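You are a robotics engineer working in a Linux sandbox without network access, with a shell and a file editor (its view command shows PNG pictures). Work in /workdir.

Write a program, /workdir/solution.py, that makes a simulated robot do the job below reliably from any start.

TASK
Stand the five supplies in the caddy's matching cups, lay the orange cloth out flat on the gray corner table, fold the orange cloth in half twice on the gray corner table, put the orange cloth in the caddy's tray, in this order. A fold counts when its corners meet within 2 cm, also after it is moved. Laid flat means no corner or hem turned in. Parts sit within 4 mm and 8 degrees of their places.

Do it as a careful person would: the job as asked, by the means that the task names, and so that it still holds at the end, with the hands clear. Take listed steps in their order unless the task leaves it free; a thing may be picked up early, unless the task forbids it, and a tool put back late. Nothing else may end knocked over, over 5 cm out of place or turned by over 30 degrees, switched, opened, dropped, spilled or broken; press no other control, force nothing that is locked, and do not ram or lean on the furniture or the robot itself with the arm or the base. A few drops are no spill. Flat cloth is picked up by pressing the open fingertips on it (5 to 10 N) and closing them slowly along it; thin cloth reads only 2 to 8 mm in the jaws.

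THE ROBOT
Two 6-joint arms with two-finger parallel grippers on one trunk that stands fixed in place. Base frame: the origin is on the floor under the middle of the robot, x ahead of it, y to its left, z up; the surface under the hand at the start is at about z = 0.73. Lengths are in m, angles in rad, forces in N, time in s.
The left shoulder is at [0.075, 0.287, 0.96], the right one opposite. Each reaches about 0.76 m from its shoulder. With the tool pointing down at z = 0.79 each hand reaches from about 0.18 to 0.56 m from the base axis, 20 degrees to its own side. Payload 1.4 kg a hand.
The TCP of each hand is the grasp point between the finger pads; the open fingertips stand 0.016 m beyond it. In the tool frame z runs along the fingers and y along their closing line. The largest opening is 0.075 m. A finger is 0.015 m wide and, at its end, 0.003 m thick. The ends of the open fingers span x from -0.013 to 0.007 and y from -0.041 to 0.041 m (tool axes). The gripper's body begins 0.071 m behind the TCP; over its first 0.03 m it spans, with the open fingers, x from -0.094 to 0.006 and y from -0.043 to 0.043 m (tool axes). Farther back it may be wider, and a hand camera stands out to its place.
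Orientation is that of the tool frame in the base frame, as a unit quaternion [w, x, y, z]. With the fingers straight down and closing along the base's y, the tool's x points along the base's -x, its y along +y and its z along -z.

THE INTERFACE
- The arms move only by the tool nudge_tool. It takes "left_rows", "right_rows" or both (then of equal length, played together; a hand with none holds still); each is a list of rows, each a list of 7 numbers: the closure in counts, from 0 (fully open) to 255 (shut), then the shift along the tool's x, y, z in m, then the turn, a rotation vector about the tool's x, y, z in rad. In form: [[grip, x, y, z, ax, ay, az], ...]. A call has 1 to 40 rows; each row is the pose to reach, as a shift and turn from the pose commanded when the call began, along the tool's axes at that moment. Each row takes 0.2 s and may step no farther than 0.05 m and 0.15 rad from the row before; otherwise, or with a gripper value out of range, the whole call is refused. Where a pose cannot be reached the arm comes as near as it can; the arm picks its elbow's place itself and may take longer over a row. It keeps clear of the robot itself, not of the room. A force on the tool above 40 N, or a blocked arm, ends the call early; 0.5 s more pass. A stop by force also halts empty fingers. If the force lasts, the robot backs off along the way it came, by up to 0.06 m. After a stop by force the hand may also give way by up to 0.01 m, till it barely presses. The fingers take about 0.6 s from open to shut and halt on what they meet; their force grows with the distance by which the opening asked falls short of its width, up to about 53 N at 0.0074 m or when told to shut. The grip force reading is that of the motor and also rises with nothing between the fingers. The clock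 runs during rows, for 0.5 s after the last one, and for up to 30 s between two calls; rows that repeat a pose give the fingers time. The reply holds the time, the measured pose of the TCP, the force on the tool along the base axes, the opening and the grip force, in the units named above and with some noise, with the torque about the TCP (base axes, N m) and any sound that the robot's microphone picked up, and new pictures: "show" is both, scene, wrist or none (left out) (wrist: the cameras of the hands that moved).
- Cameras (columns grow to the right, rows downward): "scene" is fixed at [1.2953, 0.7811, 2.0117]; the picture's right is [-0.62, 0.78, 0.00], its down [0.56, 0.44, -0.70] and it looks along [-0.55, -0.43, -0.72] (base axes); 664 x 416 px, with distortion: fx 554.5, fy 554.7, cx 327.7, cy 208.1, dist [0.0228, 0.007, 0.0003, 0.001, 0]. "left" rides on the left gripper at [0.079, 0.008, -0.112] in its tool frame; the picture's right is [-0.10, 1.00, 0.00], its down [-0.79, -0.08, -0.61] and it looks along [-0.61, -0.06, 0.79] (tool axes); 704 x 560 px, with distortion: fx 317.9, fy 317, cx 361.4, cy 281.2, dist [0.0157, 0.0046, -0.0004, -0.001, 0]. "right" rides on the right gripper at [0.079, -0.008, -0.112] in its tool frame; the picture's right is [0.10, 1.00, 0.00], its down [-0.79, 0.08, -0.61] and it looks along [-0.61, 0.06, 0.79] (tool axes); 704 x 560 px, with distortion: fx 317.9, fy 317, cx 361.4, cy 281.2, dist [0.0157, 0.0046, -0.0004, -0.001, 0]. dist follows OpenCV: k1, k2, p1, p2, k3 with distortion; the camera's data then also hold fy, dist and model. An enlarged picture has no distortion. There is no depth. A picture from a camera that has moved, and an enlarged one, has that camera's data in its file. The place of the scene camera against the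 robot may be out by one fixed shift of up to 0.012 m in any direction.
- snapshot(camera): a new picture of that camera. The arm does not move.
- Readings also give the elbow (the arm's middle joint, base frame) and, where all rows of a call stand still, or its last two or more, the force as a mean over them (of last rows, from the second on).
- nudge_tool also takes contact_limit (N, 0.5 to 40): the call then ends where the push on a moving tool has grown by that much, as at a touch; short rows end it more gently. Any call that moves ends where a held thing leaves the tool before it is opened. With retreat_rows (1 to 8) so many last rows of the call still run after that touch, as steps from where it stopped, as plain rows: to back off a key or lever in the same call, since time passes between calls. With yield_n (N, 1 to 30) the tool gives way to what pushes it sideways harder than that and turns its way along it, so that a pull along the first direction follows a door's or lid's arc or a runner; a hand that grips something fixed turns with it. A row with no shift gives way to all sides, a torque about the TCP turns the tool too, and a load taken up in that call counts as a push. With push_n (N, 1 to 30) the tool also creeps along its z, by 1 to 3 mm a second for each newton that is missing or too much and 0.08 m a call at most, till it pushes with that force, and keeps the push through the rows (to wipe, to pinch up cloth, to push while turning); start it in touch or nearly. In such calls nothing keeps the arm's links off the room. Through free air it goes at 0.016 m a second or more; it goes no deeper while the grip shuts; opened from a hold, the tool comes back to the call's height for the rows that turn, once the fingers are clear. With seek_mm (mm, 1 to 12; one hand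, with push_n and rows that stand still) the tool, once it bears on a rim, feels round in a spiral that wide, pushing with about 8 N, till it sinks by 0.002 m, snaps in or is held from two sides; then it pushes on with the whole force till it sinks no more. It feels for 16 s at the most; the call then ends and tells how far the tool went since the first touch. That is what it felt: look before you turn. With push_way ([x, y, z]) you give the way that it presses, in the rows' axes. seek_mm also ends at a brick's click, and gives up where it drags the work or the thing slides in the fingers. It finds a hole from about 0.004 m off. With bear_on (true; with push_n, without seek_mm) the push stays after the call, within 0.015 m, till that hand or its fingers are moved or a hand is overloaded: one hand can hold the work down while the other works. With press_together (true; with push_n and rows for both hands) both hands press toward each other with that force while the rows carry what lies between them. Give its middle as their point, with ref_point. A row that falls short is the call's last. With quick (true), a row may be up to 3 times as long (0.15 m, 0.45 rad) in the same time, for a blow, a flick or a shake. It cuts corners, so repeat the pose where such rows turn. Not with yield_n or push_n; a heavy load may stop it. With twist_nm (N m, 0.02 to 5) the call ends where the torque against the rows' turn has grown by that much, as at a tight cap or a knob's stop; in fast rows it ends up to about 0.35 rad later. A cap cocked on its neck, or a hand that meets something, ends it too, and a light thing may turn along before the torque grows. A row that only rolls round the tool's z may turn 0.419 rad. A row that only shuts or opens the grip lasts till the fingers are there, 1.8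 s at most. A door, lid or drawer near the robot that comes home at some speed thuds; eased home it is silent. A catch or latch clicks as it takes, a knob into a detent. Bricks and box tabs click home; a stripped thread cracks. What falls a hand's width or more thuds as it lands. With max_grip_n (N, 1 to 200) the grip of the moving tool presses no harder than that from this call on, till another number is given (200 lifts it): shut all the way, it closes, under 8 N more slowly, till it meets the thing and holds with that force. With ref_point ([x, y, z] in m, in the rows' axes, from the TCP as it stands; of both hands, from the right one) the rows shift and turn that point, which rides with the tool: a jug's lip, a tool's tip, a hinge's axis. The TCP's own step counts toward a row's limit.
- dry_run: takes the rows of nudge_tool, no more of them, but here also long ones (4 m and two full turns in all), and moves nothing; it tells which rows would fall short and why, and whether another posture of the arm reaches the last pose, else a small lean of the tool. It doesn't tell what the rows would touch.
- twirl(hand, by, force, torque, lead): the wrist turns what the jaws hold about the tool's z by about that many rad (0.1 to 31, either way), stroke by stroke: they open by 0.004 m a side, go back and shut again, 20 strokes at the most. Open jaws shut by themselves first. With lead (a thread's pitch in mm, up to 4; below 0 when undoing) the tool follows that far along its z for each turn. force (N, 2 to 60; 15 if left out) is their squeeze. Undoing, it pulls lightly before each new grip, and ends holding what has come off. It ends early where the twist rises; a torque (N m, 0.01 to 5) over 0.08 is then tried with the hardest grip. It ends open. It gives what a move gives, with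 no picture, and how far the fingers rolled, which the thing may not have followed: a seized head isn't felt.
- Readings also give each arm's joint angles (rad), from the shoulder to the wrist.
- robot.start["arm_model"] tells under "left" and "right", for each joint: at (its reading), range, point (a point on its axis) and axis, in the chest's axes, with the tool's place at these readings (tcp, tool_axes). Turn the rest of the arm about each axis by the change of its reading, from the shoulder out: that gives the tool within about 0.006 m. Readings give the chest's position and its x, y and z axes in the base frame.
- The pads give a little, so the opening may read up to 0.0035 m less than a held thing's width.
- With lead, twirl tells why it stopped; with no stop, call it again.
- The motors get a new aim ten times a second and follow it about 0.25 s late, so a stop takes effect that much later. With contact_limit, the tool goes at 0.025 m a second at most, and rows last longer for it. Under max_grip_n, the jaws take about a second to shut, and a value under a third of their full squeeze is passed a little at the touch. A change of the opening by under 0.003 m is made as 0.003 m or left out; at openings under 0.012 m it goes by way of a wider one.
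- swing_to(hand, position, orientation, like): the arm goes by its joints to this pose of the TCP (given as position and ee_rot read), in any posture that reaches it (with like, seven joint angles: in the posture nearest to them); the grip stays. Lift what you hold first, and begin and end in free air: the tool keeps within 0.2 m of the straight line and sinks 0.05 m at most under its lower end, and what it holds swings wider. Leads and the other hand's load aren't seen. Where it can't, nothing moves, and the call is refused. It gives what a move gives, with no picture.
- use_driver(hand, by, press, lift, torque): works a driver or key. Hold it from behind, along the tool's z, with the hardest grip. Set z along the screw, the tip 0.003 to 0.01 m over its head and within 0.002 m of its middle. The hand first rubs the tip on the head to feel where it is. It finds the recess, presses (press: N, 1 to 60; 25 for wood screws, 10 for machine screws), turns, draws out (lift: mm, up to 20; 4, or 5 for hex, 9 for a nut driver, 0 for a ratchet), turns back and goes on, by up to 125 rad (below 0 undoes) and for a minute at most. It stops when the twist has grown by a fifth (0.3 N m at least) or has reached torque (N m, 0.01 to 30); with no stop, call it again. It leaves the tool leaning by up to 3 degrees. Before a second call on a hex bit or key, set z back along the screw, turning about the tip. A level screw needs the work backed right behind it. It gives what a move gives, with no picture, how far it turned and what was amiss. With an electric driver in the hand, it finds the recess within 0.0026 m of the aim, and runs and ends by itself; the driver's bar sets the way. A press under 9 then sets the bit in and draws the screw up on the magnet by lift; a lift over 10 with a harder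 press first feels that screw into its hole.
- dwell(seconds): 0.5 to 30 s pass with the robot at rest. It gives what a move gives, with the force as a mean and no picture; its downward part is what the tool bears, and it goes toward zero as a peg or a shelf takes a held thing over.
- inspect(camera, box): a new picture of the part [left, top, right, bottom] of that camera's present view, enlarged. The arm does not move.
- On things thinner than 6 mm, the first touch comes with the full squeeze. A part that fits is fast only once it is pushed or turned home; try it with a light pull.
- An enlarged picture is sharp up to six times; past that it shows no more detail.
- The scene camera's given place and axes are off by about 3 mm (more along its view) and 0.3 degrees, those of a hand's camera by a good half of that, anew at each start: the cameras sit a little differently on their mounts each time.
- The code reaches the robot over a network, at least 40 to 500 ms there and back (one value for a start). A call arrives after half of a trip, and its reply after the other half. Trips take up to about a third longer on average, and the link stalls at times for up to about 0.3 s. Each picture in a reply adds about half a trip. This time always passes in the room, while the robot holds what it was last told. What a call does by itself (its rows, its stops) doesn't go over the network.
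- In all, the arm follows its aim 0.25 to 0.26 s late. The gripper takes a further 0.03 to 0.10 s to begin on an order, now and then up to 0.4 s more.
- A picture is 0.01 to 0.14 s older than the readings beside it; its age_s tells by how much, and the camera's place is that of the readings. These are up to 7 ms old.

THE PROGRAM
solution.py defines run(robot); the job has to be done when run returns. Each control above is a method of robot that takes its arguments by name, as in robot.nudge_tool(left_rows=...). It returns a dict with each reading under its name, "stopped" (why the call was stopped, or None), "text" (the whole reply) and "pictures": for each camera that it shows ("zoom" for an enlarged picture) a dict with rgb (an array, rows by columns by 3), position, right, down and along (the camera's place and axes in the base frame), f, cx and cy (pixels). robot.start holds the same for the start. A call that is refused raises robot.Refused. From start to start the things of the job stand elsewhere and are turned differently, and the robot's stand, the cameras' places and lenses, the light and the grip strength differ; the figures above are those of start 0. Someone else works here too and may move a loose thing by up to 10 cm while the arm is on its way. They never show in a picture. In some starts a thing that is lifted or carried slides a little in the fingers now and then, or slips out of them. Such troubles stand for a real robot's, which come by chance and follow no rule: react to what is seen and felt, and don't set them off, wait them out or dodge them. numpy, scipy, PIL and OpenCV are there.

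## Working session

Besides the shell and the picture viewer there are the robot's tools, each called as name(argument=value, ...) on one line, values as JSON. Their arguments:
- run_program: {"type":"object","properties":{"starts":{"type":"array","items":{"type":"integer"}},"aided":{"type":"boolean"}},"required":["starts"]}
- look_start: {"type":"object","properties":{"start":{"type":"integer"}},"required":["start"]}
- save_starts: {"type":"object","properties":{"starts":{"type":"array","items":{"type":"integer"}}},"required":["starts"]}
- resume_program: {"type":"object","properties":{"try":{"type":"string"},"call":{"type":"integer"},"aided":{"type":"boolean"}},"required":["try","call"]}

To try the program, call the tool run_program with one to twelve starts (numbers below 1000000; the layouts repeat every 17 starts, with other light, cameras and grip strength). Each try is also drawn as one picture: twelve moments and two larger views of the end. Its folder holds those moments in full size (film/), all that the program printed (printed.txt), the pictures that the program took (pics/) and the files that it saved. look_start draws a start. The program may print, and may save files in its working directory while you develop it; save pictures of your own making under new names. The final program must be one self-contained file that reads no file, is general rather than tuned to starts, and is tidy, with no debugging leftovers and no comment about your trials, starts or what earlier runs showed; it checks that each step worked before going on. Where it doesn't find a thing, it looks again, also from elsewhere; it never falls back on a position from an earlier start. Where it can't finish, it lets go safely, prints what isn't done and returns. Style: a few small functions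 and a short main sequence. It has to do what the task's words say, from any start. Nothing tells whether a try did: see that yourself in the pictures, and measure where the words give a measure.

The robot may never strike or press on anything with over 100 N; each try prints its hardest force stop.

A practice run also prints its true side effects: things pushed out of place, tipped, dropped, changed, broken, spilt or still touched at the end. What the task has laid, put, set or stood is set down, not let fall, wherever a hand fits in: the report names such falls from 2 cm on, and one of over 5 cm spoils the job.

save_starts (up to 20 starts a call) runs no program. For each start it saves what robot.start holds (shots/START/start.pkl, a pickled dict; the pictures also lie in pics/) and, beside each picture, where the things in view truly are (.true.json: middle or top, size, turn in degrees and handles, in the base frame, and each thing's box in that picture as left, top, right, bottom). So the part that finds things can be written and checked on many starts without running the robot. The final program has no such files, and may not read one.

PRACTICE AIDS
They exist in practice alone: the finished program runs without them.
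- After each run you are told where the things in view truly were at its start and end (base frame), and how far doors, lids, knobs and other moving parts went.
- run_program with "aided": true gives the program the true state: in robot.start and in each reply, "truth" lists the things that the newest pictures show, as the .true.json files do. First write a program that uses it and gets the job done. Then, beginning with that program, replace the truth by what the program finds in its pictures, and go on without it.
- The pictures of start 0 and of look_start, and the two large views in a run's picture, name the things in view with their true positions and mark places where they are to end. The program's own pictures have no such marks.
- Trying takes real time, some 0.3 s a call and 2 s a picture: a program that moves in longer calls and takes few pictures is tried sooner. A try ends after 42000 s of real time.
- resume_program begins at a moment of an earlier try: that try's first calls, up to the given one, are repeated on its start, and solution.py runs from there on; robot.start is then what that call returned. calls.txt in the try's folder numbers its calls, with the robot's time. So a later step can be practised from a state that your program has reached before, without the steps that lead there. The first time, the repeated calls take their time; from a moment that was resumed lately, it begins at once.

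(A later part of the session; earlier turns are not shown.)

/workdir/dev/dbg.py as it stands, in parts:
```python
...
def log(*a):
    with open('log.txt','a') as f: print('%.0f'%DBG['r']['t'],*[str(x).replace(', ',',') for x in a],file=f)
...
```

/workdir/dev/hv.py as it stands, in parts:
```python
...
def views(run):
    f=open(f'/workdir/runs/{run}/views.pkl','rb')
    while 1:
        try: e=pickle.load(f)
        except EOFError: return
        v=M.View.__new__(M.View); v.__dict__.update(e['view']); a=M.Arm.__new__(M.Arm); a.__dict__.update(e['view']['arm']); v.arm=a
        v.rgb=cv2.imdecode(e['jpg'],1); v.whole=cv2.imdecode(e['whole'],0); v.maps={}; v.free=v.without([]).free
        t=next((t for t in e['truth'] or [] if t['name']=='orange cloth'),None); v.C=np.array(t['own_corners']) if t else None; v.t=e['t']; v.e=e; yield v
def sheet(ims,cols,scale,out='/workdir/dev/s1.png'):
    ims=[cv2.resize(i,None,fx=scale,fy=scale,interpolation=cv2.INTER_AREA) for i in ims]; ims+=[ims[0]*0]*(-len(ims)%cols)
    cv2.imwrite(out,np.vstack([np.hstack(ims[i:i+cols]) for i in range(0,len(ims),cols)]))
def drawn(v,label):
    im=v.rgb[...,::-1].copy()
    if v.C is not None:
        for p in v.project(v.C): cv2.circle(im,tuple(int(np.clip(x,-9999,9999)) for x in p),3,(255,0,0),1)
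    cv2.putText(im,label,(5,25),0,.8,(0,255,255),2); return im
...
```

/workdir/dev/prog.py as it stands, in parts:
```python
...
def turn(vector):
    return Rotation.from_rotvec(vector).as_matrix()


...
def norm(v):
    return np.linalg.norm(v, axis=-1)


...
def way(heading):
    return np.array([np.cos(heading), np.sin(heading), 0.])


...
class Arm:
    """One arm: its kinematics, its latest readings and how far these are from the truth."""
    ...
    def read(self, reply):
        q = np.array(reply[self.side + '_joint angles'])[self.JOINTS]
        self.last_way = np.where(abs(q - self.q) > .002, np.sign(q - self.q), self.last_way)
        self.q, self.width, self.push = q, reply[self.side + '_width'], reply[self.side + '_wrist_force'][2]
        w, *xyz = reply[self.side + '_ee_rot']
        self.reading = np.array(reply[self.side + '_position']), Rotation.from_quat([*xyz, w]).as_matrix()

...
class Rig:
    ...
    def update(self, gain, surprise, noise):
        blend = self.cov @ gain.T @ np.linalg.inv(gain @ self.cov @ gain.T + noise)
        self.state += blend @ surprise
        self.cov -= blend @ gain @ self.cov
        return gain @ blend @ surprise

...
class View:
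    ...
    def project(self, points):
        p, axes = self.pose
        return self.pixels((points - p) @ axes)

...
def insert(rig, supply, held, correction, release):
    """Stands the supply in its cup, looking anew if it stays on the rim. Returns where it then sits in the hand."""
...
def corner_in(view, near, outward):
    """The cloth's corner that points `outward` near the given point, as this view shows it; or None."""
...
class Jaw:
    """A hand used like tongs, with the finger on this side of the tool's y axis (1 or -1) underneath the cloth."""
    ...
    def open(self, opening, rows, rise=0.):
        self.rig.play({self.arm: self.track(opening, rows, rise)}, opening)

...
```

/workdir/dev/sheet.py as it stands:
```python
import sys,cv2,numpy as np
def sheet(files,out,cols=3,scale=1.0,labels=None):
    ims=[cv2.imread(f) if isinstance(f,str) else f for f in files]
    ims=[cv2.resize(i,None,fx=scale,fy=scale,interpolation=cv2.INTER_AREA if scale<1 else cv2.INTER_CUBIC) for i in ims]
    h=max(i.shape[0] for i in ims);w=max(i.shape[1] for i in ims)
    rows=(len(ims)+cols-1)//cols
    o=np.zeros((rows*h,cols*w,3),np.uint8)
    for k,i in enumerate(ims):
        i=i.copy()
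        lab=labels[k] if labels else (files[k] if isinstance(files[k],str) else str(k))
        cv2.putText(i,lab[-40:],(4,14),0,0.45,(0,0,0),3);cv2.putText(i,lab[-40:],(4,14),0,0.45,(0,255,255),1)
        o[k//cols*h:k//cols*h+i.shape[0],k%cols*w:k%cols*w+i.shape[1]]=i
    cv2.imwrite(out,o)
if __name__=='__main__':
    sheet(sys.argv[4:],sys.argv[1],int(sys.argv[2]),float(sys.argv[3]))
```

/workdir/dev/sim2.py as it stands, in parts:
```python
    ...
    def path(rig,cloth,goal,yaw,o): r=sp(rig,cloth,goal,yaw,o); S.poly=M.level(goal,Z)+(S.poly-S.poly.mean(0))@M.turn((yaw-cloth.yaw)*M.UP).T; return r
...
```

View /workdir/dev/s1.png

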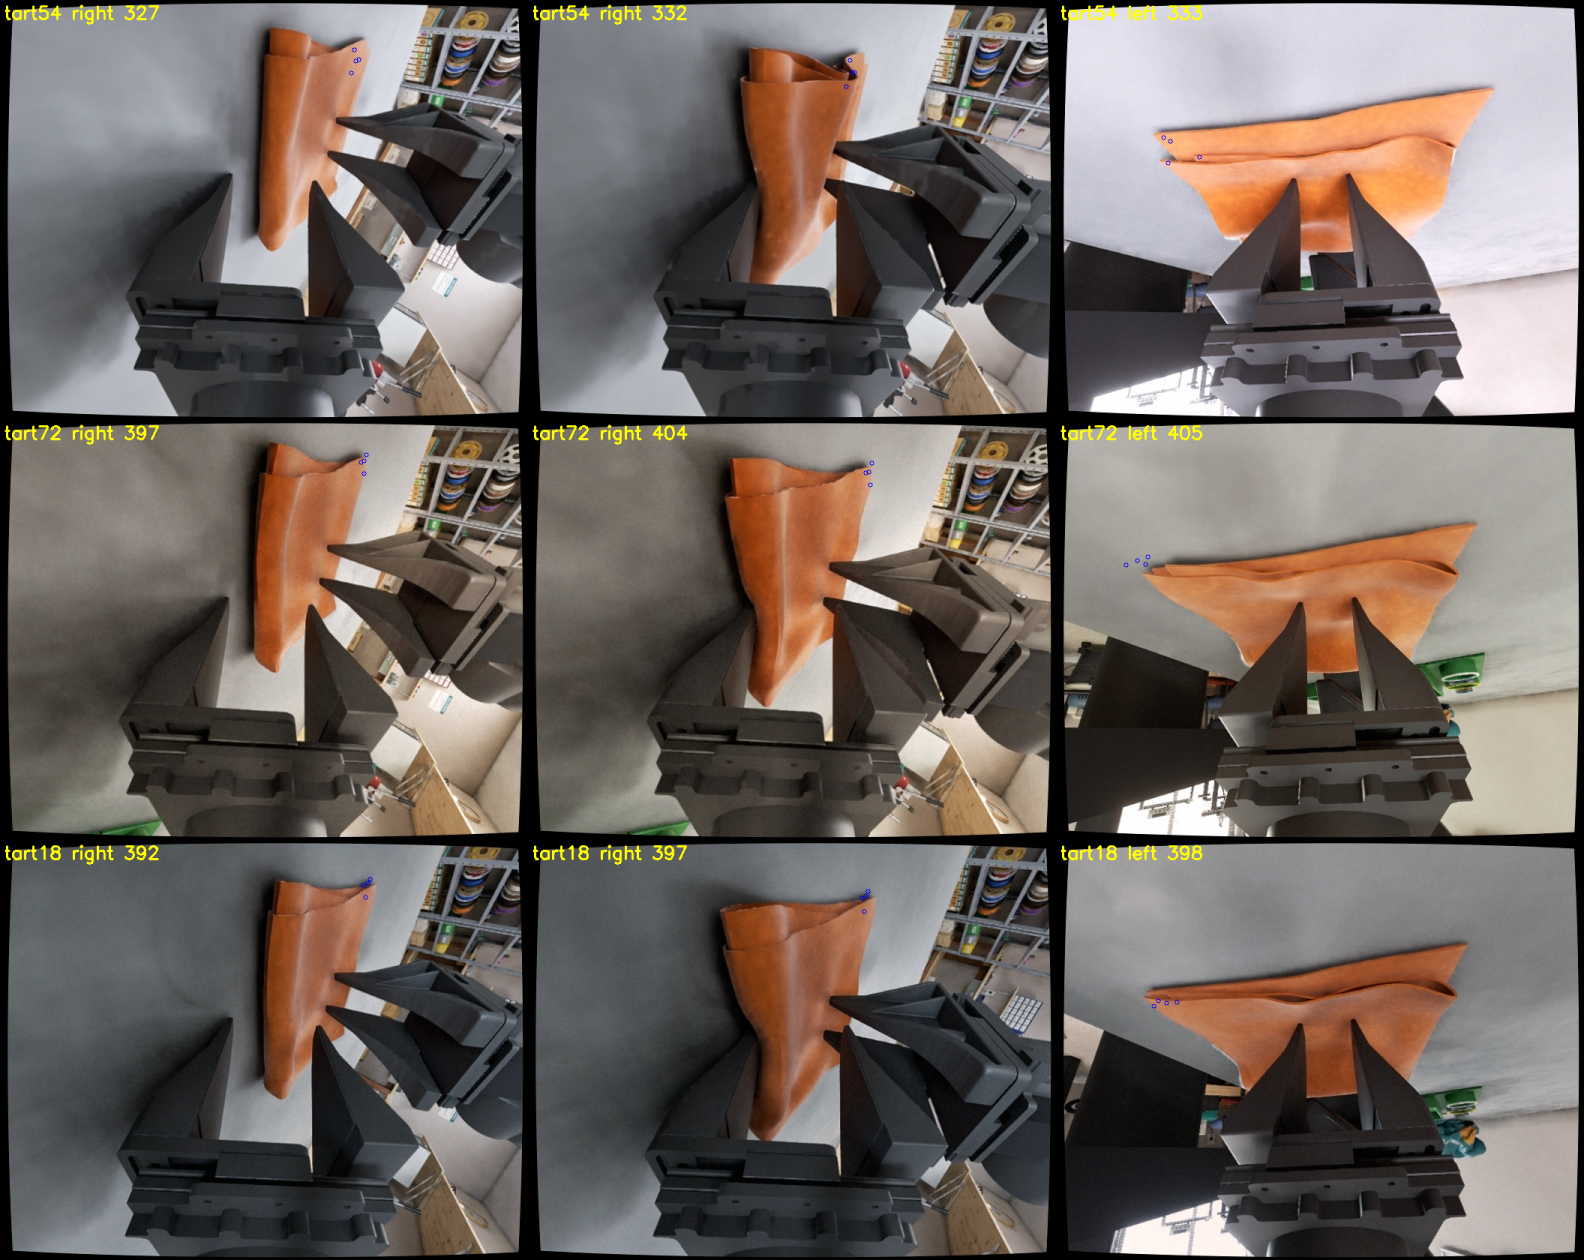

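```bash
cd /workdir && cat > dev/x37.py <<'E'
import sys,re; sys.path.insert(0,'/workdir/dev')
from hv import *
mm=lambda v:np.round(np.array(v)*1e3).astype(int).tolist()
ims=[]
for k in range(0,199,18):
  run=f'037_start{k}'; L=open(f'/workdir/runs/{run}/log.txt').read().split('\n'); V=list(views(run))
  for i,l in enumerate(L):
    if ' scoop ' in l and ('FAILED' in L[i+1] or 'traced' in L[i+1]):
      t=float(l.split()[0]); v=[v for v in V if v.t>t+1 and v.arm.side=='left'][0]
      a=M.Arm.__new__(M.Arm); a.__dict__.update(v.e['arms'][1]); held=M.Jaw(None,a,1).tip
      yaw=np.radians(float([x for x in L[:i] if ' see ' in x][-1].split()[5])); ah,asd=M.way(yaw),M.way(yaw+np.pi/2); R=M.turn(yaw*M.UP)
      near=held-.03*ah+.125*asd; c=M.corner_in(v,near,asd-ah); T=v.C[np.argsort(M.norm(v.C-near))[:2]]
      print(k,'FAIL' if 'FAILED' in L[i+1] else 'ok  ','%.0f'%np.degrees(yaw),None if c is None else mm((c-held)@R)[:2],[mm((x-held)@R) for x in T])
      im=drawn(v,f'{k} '+('FAIL' if 'FAILED' in L[i+1] else 'ok'))
      if c is not None: cv2.drawMarker(im,tuple(int(x) for x in v.project(c)),(0,0,255),0,14,2)
      if k in(0,90,126,144,162,180,198,36,72) and not any(kk==k for kk,_ in ims): ims.append((k,im))
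sheet([i for _,i in ims],3,.75)
E
python dev/x37.py
```

```text
0 ok   -7 [-46, 112] [[-46, 94, -45], [-51, 105, -49]]
18 ok   -5 [-52, 108] [[-50, 91, -44], [-54, 97, -47]]
36 ok   -7 [-44, 96] [[-39, 103, -47], [-46, 82, -49]]
54 ok   -5 [-45, 104] [[-45, 97, -47], [-38, 85, -44]]
72 ok   -13 [-47, 112] [[-45, 107, -43], [-50, 114, -46]]
90 ok   -5 [-39, 122] [[-41, 123, -49], [-36, 96, -44]]
108 ok   -3 [-50, 105] [[-52, 102, -49], [-47, 94, -47]]
126 FAIL -7 [-50, 95] [[-46, 90, -44], [-51, 98, -48]]
126 FAIL -4 [-52, 98] [[-55, 101, -47], [-50, 90, -44]]
126 FAIL -2 [-46, 95] [[-47, 97, -48], [-42, 83, -44]]
144 FAIL -4 [-56, 98] [[-46, 94, -47], [-51, 101, -50]]
144 ok   -2 [-48, 104] [[-38, 99, -44], [-43, 107, -47]]
162 FAIL -2 [-51, 88] [[-51, 87, -48], [-45, 76, -44]]
162 FAIL -3 [-50, 96] [[-50, 96, -47], [-45, 86, -44]]
162 FAIL -2 [-43, 96] [[-44, 95, -48], [-40, 80, -45]]
180 FAIL -4 [-52, 99] [[-51, 95, -48], [-47, 86, -46]]
180 ok   -3 [-42, 112] [[-42, 108, -46], [-38, 95, -43]]
198 FAIL -5 [-48, 88] [[-49, 91, -45], [-44, 80, -42]]
198 ok   0 [-46, 100] [[-48, 102, -48], [-44, 90, -44]]
```

View /workdir/dev/s1.png

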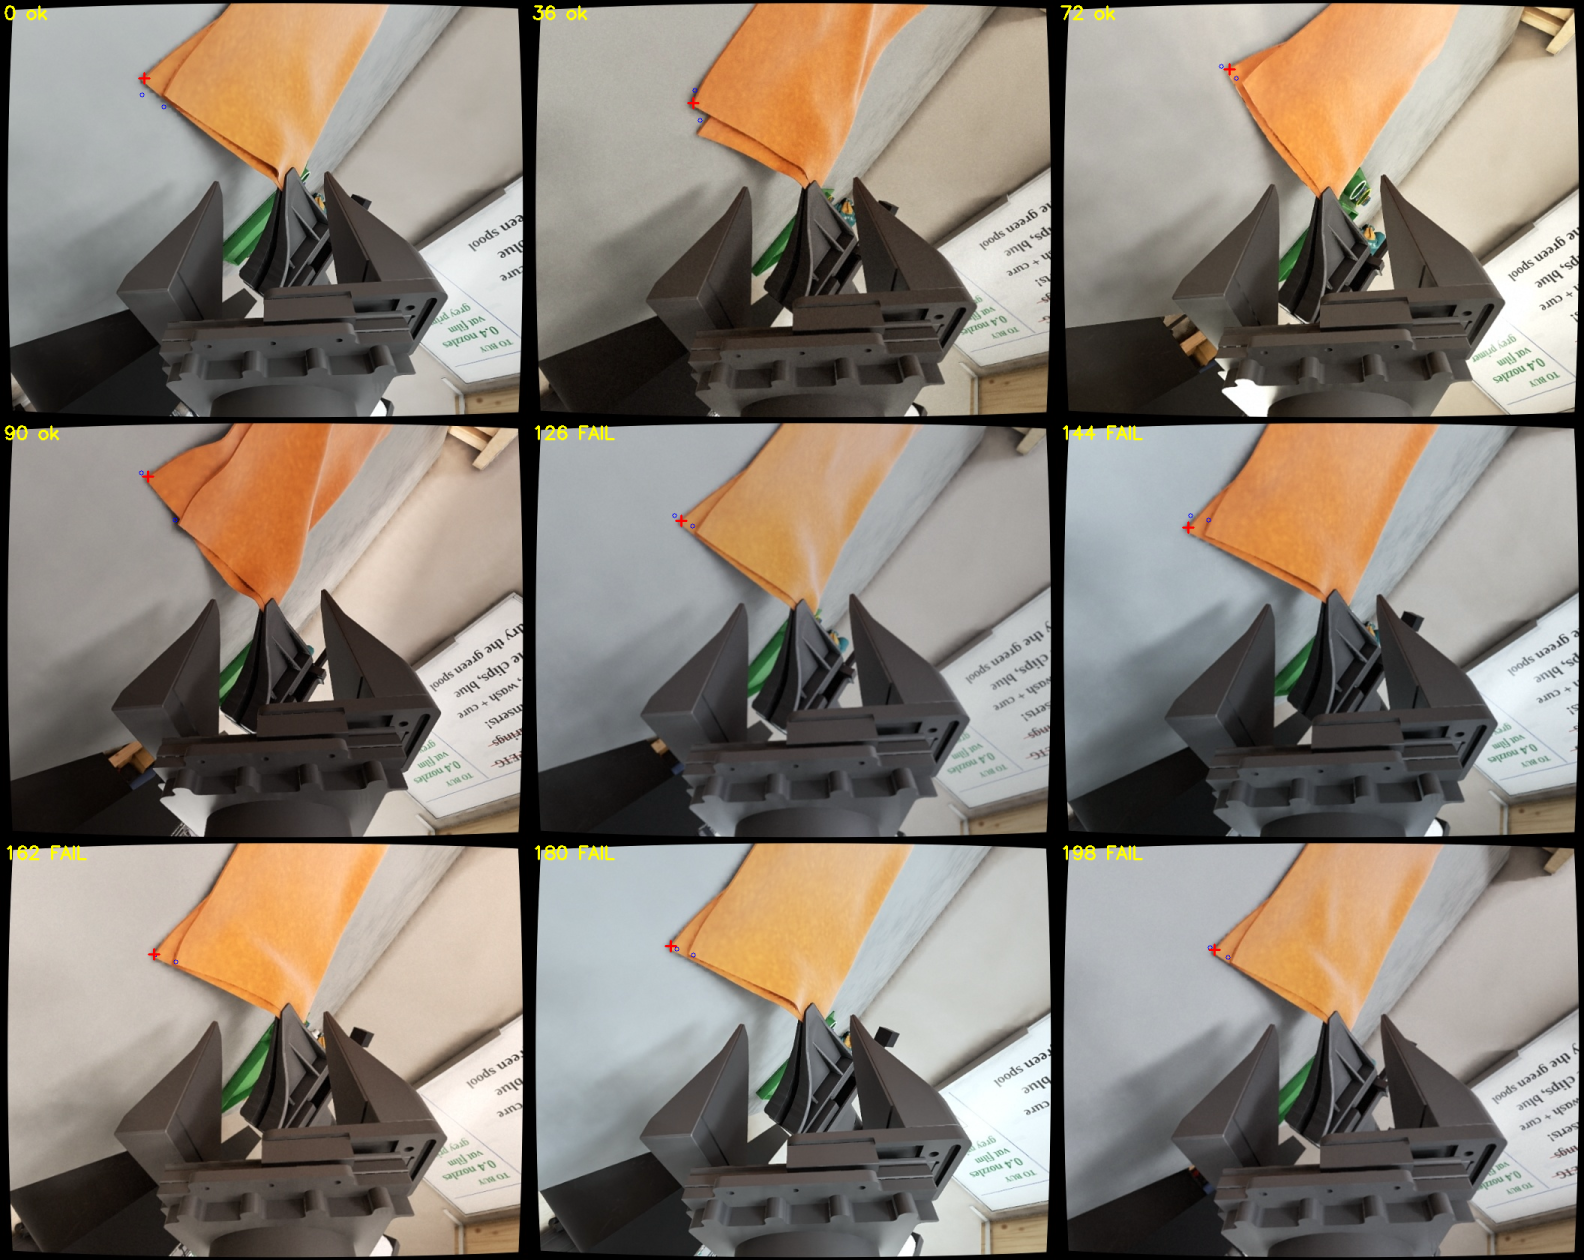

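```bash
cd /workdir && python dev/sheet.py dev/s1.png 4 .62 $(for k in 0 18 54 72; do ls runs/037_start$k/z*_{down,opened,fold2,tray}.jpg | sort -V; done); python -c "
import cv2; print(cv2.imread('/workdir/dev/s1.png').shape)"
```

```text
(1028, 1648, 3)
```

View /workdir/dev/s1.png

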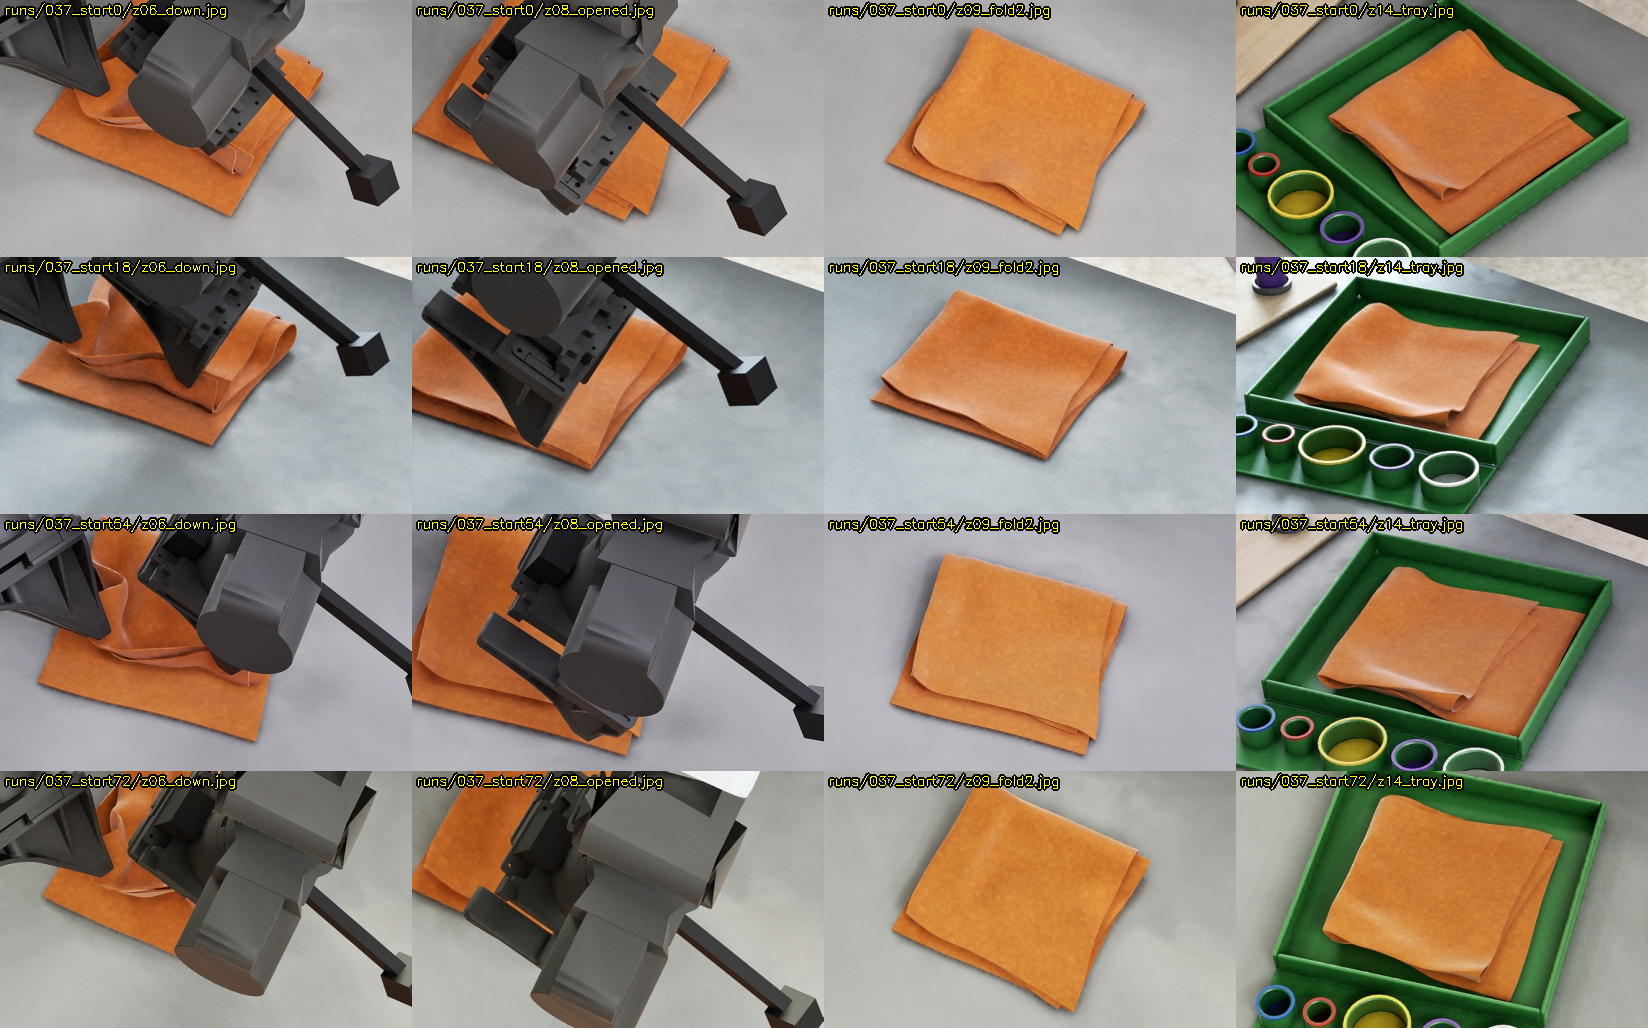

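```bash
cd /workdir && awk '$2>200 && $2<216' runs/037_start36/trace.txt | cut -c1-220; echo; awk '$2>215 && $2<232' runs/037_start18/trace.txt | cut -c1-220; echo;  awk '$2>163 && $2<180' runs/037_start0/trace.txt | cut -c1-220; python dev/hv.py 4 .6 037_start36:l:170:223 037_start18:l:215:240 037_start0:l:163:186
```

```text
111 200.6 {'show': 'wrist', 'left_rows': 1} | l [0.249 0.156 1.02 ] q[ 0.57 -0.07  1.73  1.35  1.54  0.37] w0.0 F[1.3, -0.5, 1.6] 
112 203.8 {'left_rows': 11} | l [0.41  0.164 0.779] q[0.33 0.74 1.64 0.7  1.52 0.24] w0.0749 F[1.6, -0.8, 0.5] 
113 204.7 {'left_rows': 2} | l [0.406 0.164 0.756] q[0.33 0.8  1.65 0.66 1.52 0.23] w0.0749 F[0.8, 0.5, 1.6] 
114 205.9 {'left_rows': 3} | l [0.406 0.164 0.749] q[0.33 0.81 1.65 0.64 1.52 0.24] w0.0749 F[-1.6, 0.0, 4.2] 
115 207.3 {'push_n': 5, 'push_way': [-0.0, 0.0, 1.0], 'left_rows': 4} | l [0.406 0.164 0.749] q[0.33 0.81 1.65 0.64 1.52 0.24] w0.0749 F[-0.1, -0.1, 6.8] 
116 212.2 {'push_n': 5, 'push_way': [-0.0, 0.0, 1.0], 'left_rows': 22} | l [0.571 0.326 0.752] q[-0.06  1.3   0.66  1.02  1.5  -0.2 ] w0.0749 F[-8.9, -2.4, 6.1] 
117 214.0 {'left_rows': 6} | l [0.566 0.331 0.819] q[-0.07  1.07  0.86  0.99  1.49 -0.22] w0.0749 F[8.0, 0.9, -1.7] 

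104 215.9 {'show': 'wrist', 'left_rows': 1} | l [0.228 0.17  1.02 ] q[ 0.58 -0.09  1.75  1.44  1.58  0.4 ] w0.0 F[-2.0, 2.1, -1.9] 
105 219.4 {'left_rows': 12} | l [0.393 0.182 0.778] q[0.32 0.75 1.65 0.81 1.56 0.28] w0.0751 F[0.3, -1.3, 1.1] 
106 220.5 {'left_rows': 2} | l [0.388 0.183 0.758] q[0.32 0.78 1.68 0.74 1.55 0.28] w0.0751 F[-0.3, -1.0, 1.6] 
107 221.8 {'left_rows': 3} | l [0.387 0.184 0.749] q[0.31 0.8  1.68 0.73 1.54 0.28] w0.0748 F[-2.2, 0.1, 3.8] 
108 223.3 {'push_n': 5, 'push_way': [0.0, 0.0, 1.0], 'left_rows': 4} | l [0.387 0.183 0.749] q[0.31 0.8  1.68 0.73 1.54 0.28] w0.0748 F[-1.8, -0.4, 6.4] 
109 228.2 {'push_n': 5, 'push_way': [0.0, 0.0, 1.0], 'left_rows': 21} | l [0.572 0.325 0.748] q[-0.02  1.39  0.5   1.15  1.52 -0.2 ] w0.0748 F[-8.2, 0.2, 7.4] 
110 230.1 {'left_rows': 6} | l [0.574 0.331 0.816] q[-0.04  1.1   0.82  1.01  1.5  -0.22] w0.0751 F[-0.4, 0.1, -1.0] 

82 163.3 {'left_rows': 12} | l [0.254 0.162 1.019] q[ 0.56 -0.02  1.68  1.41  1.57  0.39] w0.0 F[1.1, -0.4, 0.4] 
83 164.1 {'show': 'wrist', 'left_rows': 1} | l [0.253 0.162 1.019] q[ 0.56 -0.02  1.68  1.41  1.57  0.39] w0.0 F[0.5, 1.4, -1.0] 
84 167.4 {'left_rows': 12} | l [0.421 0.164 0.784] q[0.34 0.81 1.5  0.85 1.55 0.16] w0.075 F[-3.6, 0.3, 1.7] 
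85 168.4 {'left_rows': 2} | l [0.417 0.166 0.754] q[0.34 0.88 1.5  0.8  1.54 0.15] w0.075 F[-3.8, 0.4, 1.7] 
86 169.6 {'left_rows': 2} | l [0.418 0.166 0.75 ] q[0.34 0.89 1.5  0.79 1.54 0.15] w0.075 F[1.2, -1.4, 2.6] 
87 170.9 {'push_n': 5, 'push_way': [-0.0, 0.0, 1.0], 'left_rows': 4} | l [0.418 0.166 0.75 ] q[0.34 0.89 1.5  0.79 1.54 0.15] w0.075 F[-2.2, -0.3, 6.1] 
88 175.5 {'push_n': 5, 'push_way': [-0.0, 0.0, 1.0], 'left_rows': 20} | l [0.574 0.326 0.751] q[-0.04  1.27  0.73  0.99  1.52 -0.11] w0.0748 F[-3.2, -1.5, 9.1] 
89 177.3 {'left_rows': 6} | l [0.574 0.332 0.82 ] q[-0.06  1.03  0.92  0.94  1.52 -0.12] w0.075 F[2.9, -0.9, -1.1] 
```

View /workdir/dev/s1.png

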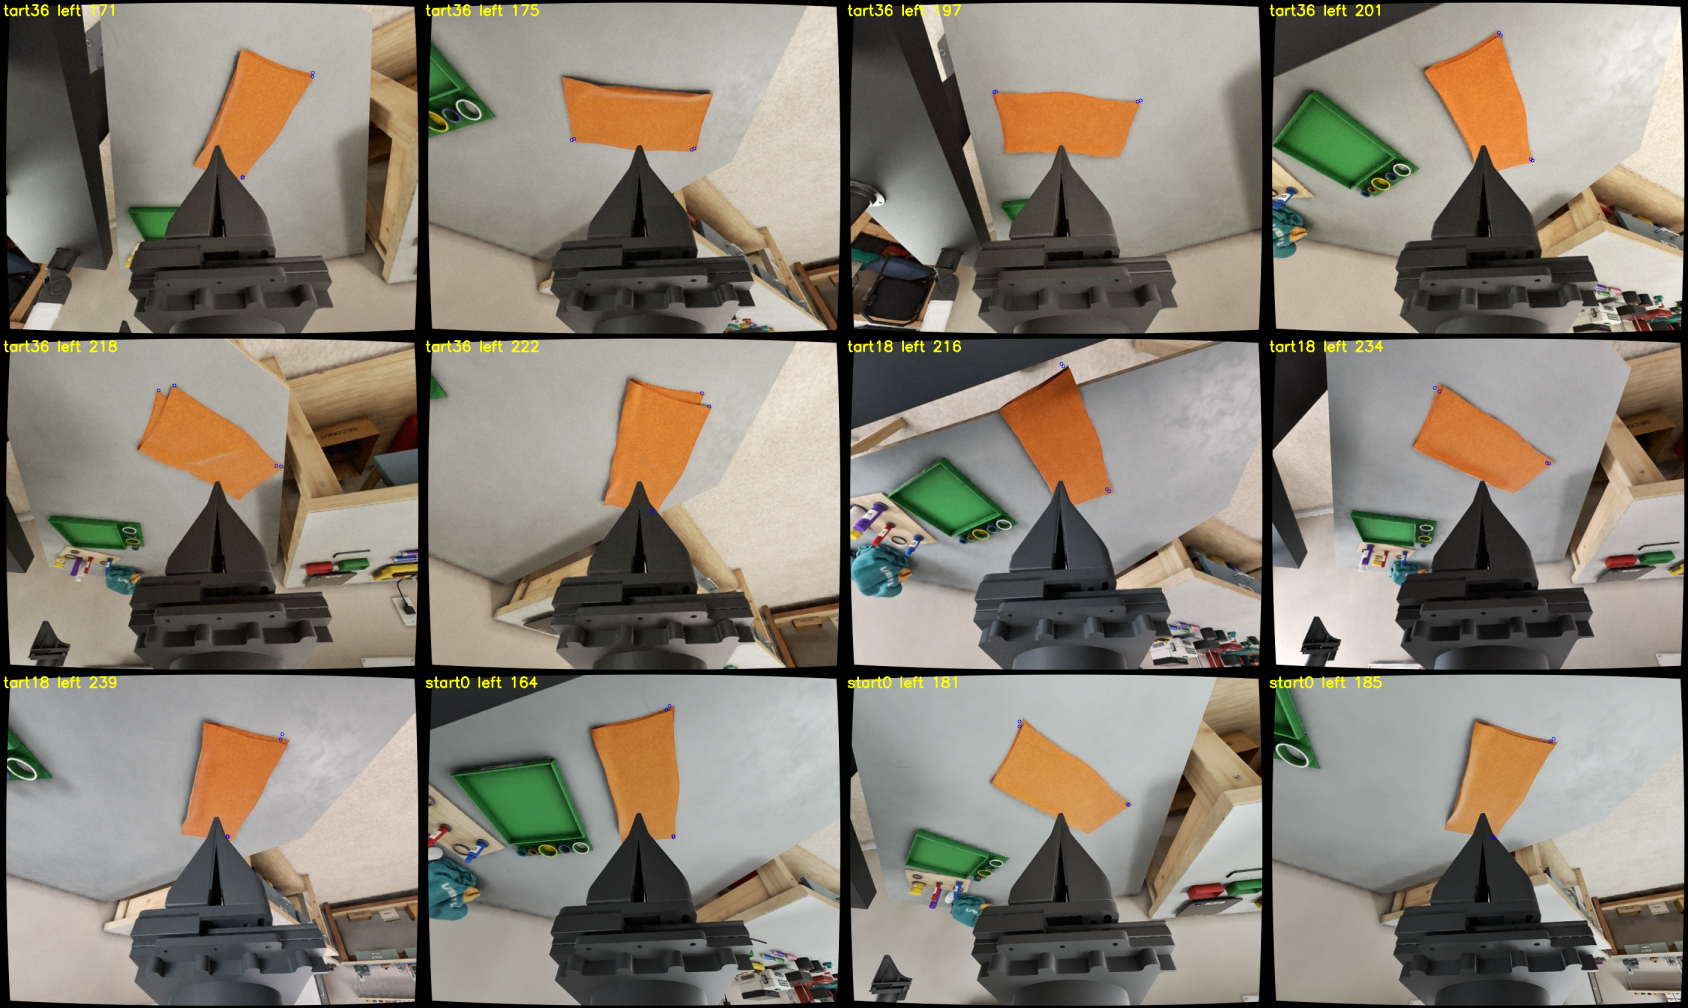

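```bash
cd /workdir && awk '$2>277 && $2<301' runs/037_start54/trace.txt | cut -c1-330; awk '$2>65 && $2<84' runs/037_start72/trace.txt | cut -c1-330; sed -n 1,60p src/c_plan.py
```

```text
151 277.2 {'left_rows': 9} | l [0.43  0.443 0.992] q[-0.37  0.48  1.17  1.4   1.29 -1.32] w0.0 F[-4.2, -2.6, -2.5] 
152 278.0 {'show': 'wrist', 'left_rows': 1} | l [0.43  0.443 0.992] q[-0.37  0.48  1.17  1.4   1.29 -1.32] w0.0 F[-4.1, -1.5, -1.8] 
153 281.0 {'left_rows': 11} | l [0.446 0.298 0.777] q[ 0.05  0.8   1.56  0.79  1.53 -0.57] w0.0301 F[1.1, 1.0, 0.4] 
154 282.0 {'left_rows': 2} | l [0.442 0.302 0.756] q[ 0.05  0.84  1.57  0.75  1.55 -0.55] w0.0301 F[0.5, -0.8, 1.1] 
155 283.1 {'left_rows': 3} | l [0.442 0.301 0.752] q[ 0.05  0.85  1.57  0.74  1.55 -0.55] w0.0298 F[-2.6, 0.1, 7.0] 
156 284.5 {'push_n': 5, 'push_way': [-0.0, -0.0, 1.0], 'left_rows': 4} | l [0.442 0.301 0.752] q[ 0.05  0.85  1.57  0.74  1.55 -0.55] w0.0298 F[-0.2, -1.3, 7.1] 
157 288.3 {'push_n': 5, 'push_way': [-0.0, -0.0, 1.0], 'left_rows': 16} | l [0.332 0.28  0.751] q[-0.02  0.47  2.28  0.31  1.57  0.61] w0.0301 F[4.3, 3.1, 12.8] 
158 290.1 {'left_rows': 6} | l [0.307 0.278 0.835] q[-0.01  0.25  2.17  0.77  1.56  0.62] w0.0301 F[-1.2, 0.1, -1.5] 
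159 294.8 {'left_rows': 20} | l [0.297 0.36  1.019] q[-0.14 -0.05  1.71  1.45  1.46 -1.28] w0.0 F[-3.4, -1.4, -2.3] 
160 295.6 {'show': 'wrist', 'left_rows': 1} | l [0.298 0.36  1.019] q[-0.14 -0.05  1.71  1.45  1.46 -1.28] w0.0 F[-2.4, -0.9, -1.1] 
161 299.4 {'left_rows': 14} | l [0.23  0.235 1.017] q[ 0.29 -0.23  1.87  1.43  1.57  0.37] w0.0 F[-2.9, 0.8, -3.2] 
162 300.2 {'show': 'wrist', 'left_rows': 1} | l [0.23  0.235 1.017] q[ 0.29 -0.23  1.87  1.43  1.57  0.37] w0.0 F[-1.6, 0.9, -2.2] 
24 65.3 {'show': 'wrist', 'left_rows': 1} | l [0.408 0.279 0.982] q[0.05 0.14 1.65 1.03 1.7  0.39] w0.0 F[2.9, -0.9, 0.8] 
25 69.1 {'left_rows': 12} | l [0.526 0.297 0.783] q[ 0.01  1.03  1.07  0.96  1.59 -0.09] w0.0749 F[4.6, -0.3, 0.9] 
26 70.3 {'left_rows': 2} | l [0.516 0.299 0.753] q[ 0.    1.09  1.08  0.93  1.58 -0.1 ] w0.0749 F[-1.3, -1.7, 0.8] 
27 71.4 {'left_rows': 1} | l [0.518 0.299 0.753] q[ 0.    1.09  1.08  0.93  1.58 -0.1 ] w0.0749 F[-4.0, 0.2, 1.1] 
28 72.7 {'left_rows': 2} | l [0.526 0.299 0.751] q[ 0.    1.1   1.08  0.9   1.58 -0.1 ] w0.0749 F[1.3, -1.3, 1.3] 
29 74.3 {'push_n': 5, 'push_way': [0.02, 0.0, 1.0], 'left_rows': 4} | l [0.526 0.299 0.749] q[ 0.    1.1   1.08  0.9   1.58 -0.1 ] w0.0749 F[-2.3, -0.1, 4.8] 
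30 79.2 {'push_n': 5, 'push_way': [0.02, 0.0, 1.0], 'left_rows': 20} | l [0.358 0.221 0.747] q[0.26 0.53 2.17 0.27 1.6  0.06] w0.0749 F[6.0, 0.6, 11.3] 
31 81.3 {'left_rows': 6} | l [0.331 0.225 0.826] q[0.26 0.34 2.07 0.7  1.58 0.06] w0.0749 F[-0.9, 0.6, -2.7] 


# ---------------------------------------------------------------- planning the grips

def in_hand(pose, place):
    return np.r_[(place[:3] - pose[0]) @ pose[1], place[3:] @ pose[1]]


def in_room(pose, held):
    return np.r_[pose[0] + pose[1] @ held[:3], pose[1] @ held[3:]]


def holding(place, held, spin):
    """The hand's pose when a supply that sits at `held` in the tool frame is at `place`, spun so far about its axis."""
    axes = body_axes(place) @ turn(spin * UP) @ frame_of(held[3:], [0, 1, 0]).T
    return place[:3] - axes @ held[:3], axes


def holdings(place, held):
    """The ways to hold it there: all round if it stands, else from above."""
    if place[5] > .9:
        return [holding(place, held, spin) for spin in np.arange(24) * np.pi / 12]
    return [min((holding(place, held, spin) for spin in (0, np.pi)), key=lambda pose: pose[1][2, 2])]


class Room:
    """What stands on the table, for a hand with the given opening to keep clear of."""

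    def __init__(self, rig, opening, besides=None):
        (origin, axes), (x, y) = rig.caddy, PLATE
        corners = np.array([(-x, -y), (x, -y), (x, TRAY_END), (-x, TRAY_END), (-x, -y), (-x, CUP_ROW), (x, CUP_ROW)])
        walls = np.concatenate([np.linspace(corners[k], corners[k + 1], 30) for k in (0, 1, 2, 3, 5)])
        self.supplies = [s.surface(s.in_cup(rig.caddy) if s.done else s.place) for s in rig.supplies
                         if s is not besides and (s.done or s.place is not None)]
        self.points = np.concatenate([rig.soft, origin + np.c_[walls, np.full(len(walls), RIM - .004)] @ axes.T, *self.supplies])
        self.give = .02 * (np.arange(len(self.points)) < len(rig.soft))
        parts = hand_parts(opening)
        self.faces = [np.unique(ConvexHull(part).equations.round(5), axis=0) for part in parts]
        self.corners = np.concatenate(parts[2:])

    def gap(self, pose):
        """The least gap between the hand and the table or anything on it."""
        p, axes = pose
        near = norm(self.points - p) < .25
        local = np.c_[(self.points[near] - p) @ axes, np.ones(near.sum())].T
        gaps = [((faces @ local).max(0) + self.give[near]).min(initial=1) for faces in self.faces]
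        return min(*gaps, p[2] + (self.corners @ axes[2]).min() - TABLE - .008)


class Planner:
    """Chooses how the right hand takes one supply and where it sets it down, clear of everything else."""

    def __init__(self, rig, supply):
        self.rig, self.supply, self.opening = rig, supply, 2 * supply.radius + .016
        self.room, (origin, axes) = Room(rig, self.opening, supply), rig.caddy
        spots = origin + np.array([(0, -.035, 0), (-.04, -.045, 0), (.04, -.045, 0), (0, 0, 0), (0, -.07, 0)]) @ axes.T
        self.spots = [spot for spot in spots if all(norm((other - spot)[:, :2]).min() > .06 for other in self.room.supplies)]

    def cost(self, pose):
        p, axes = pose
```

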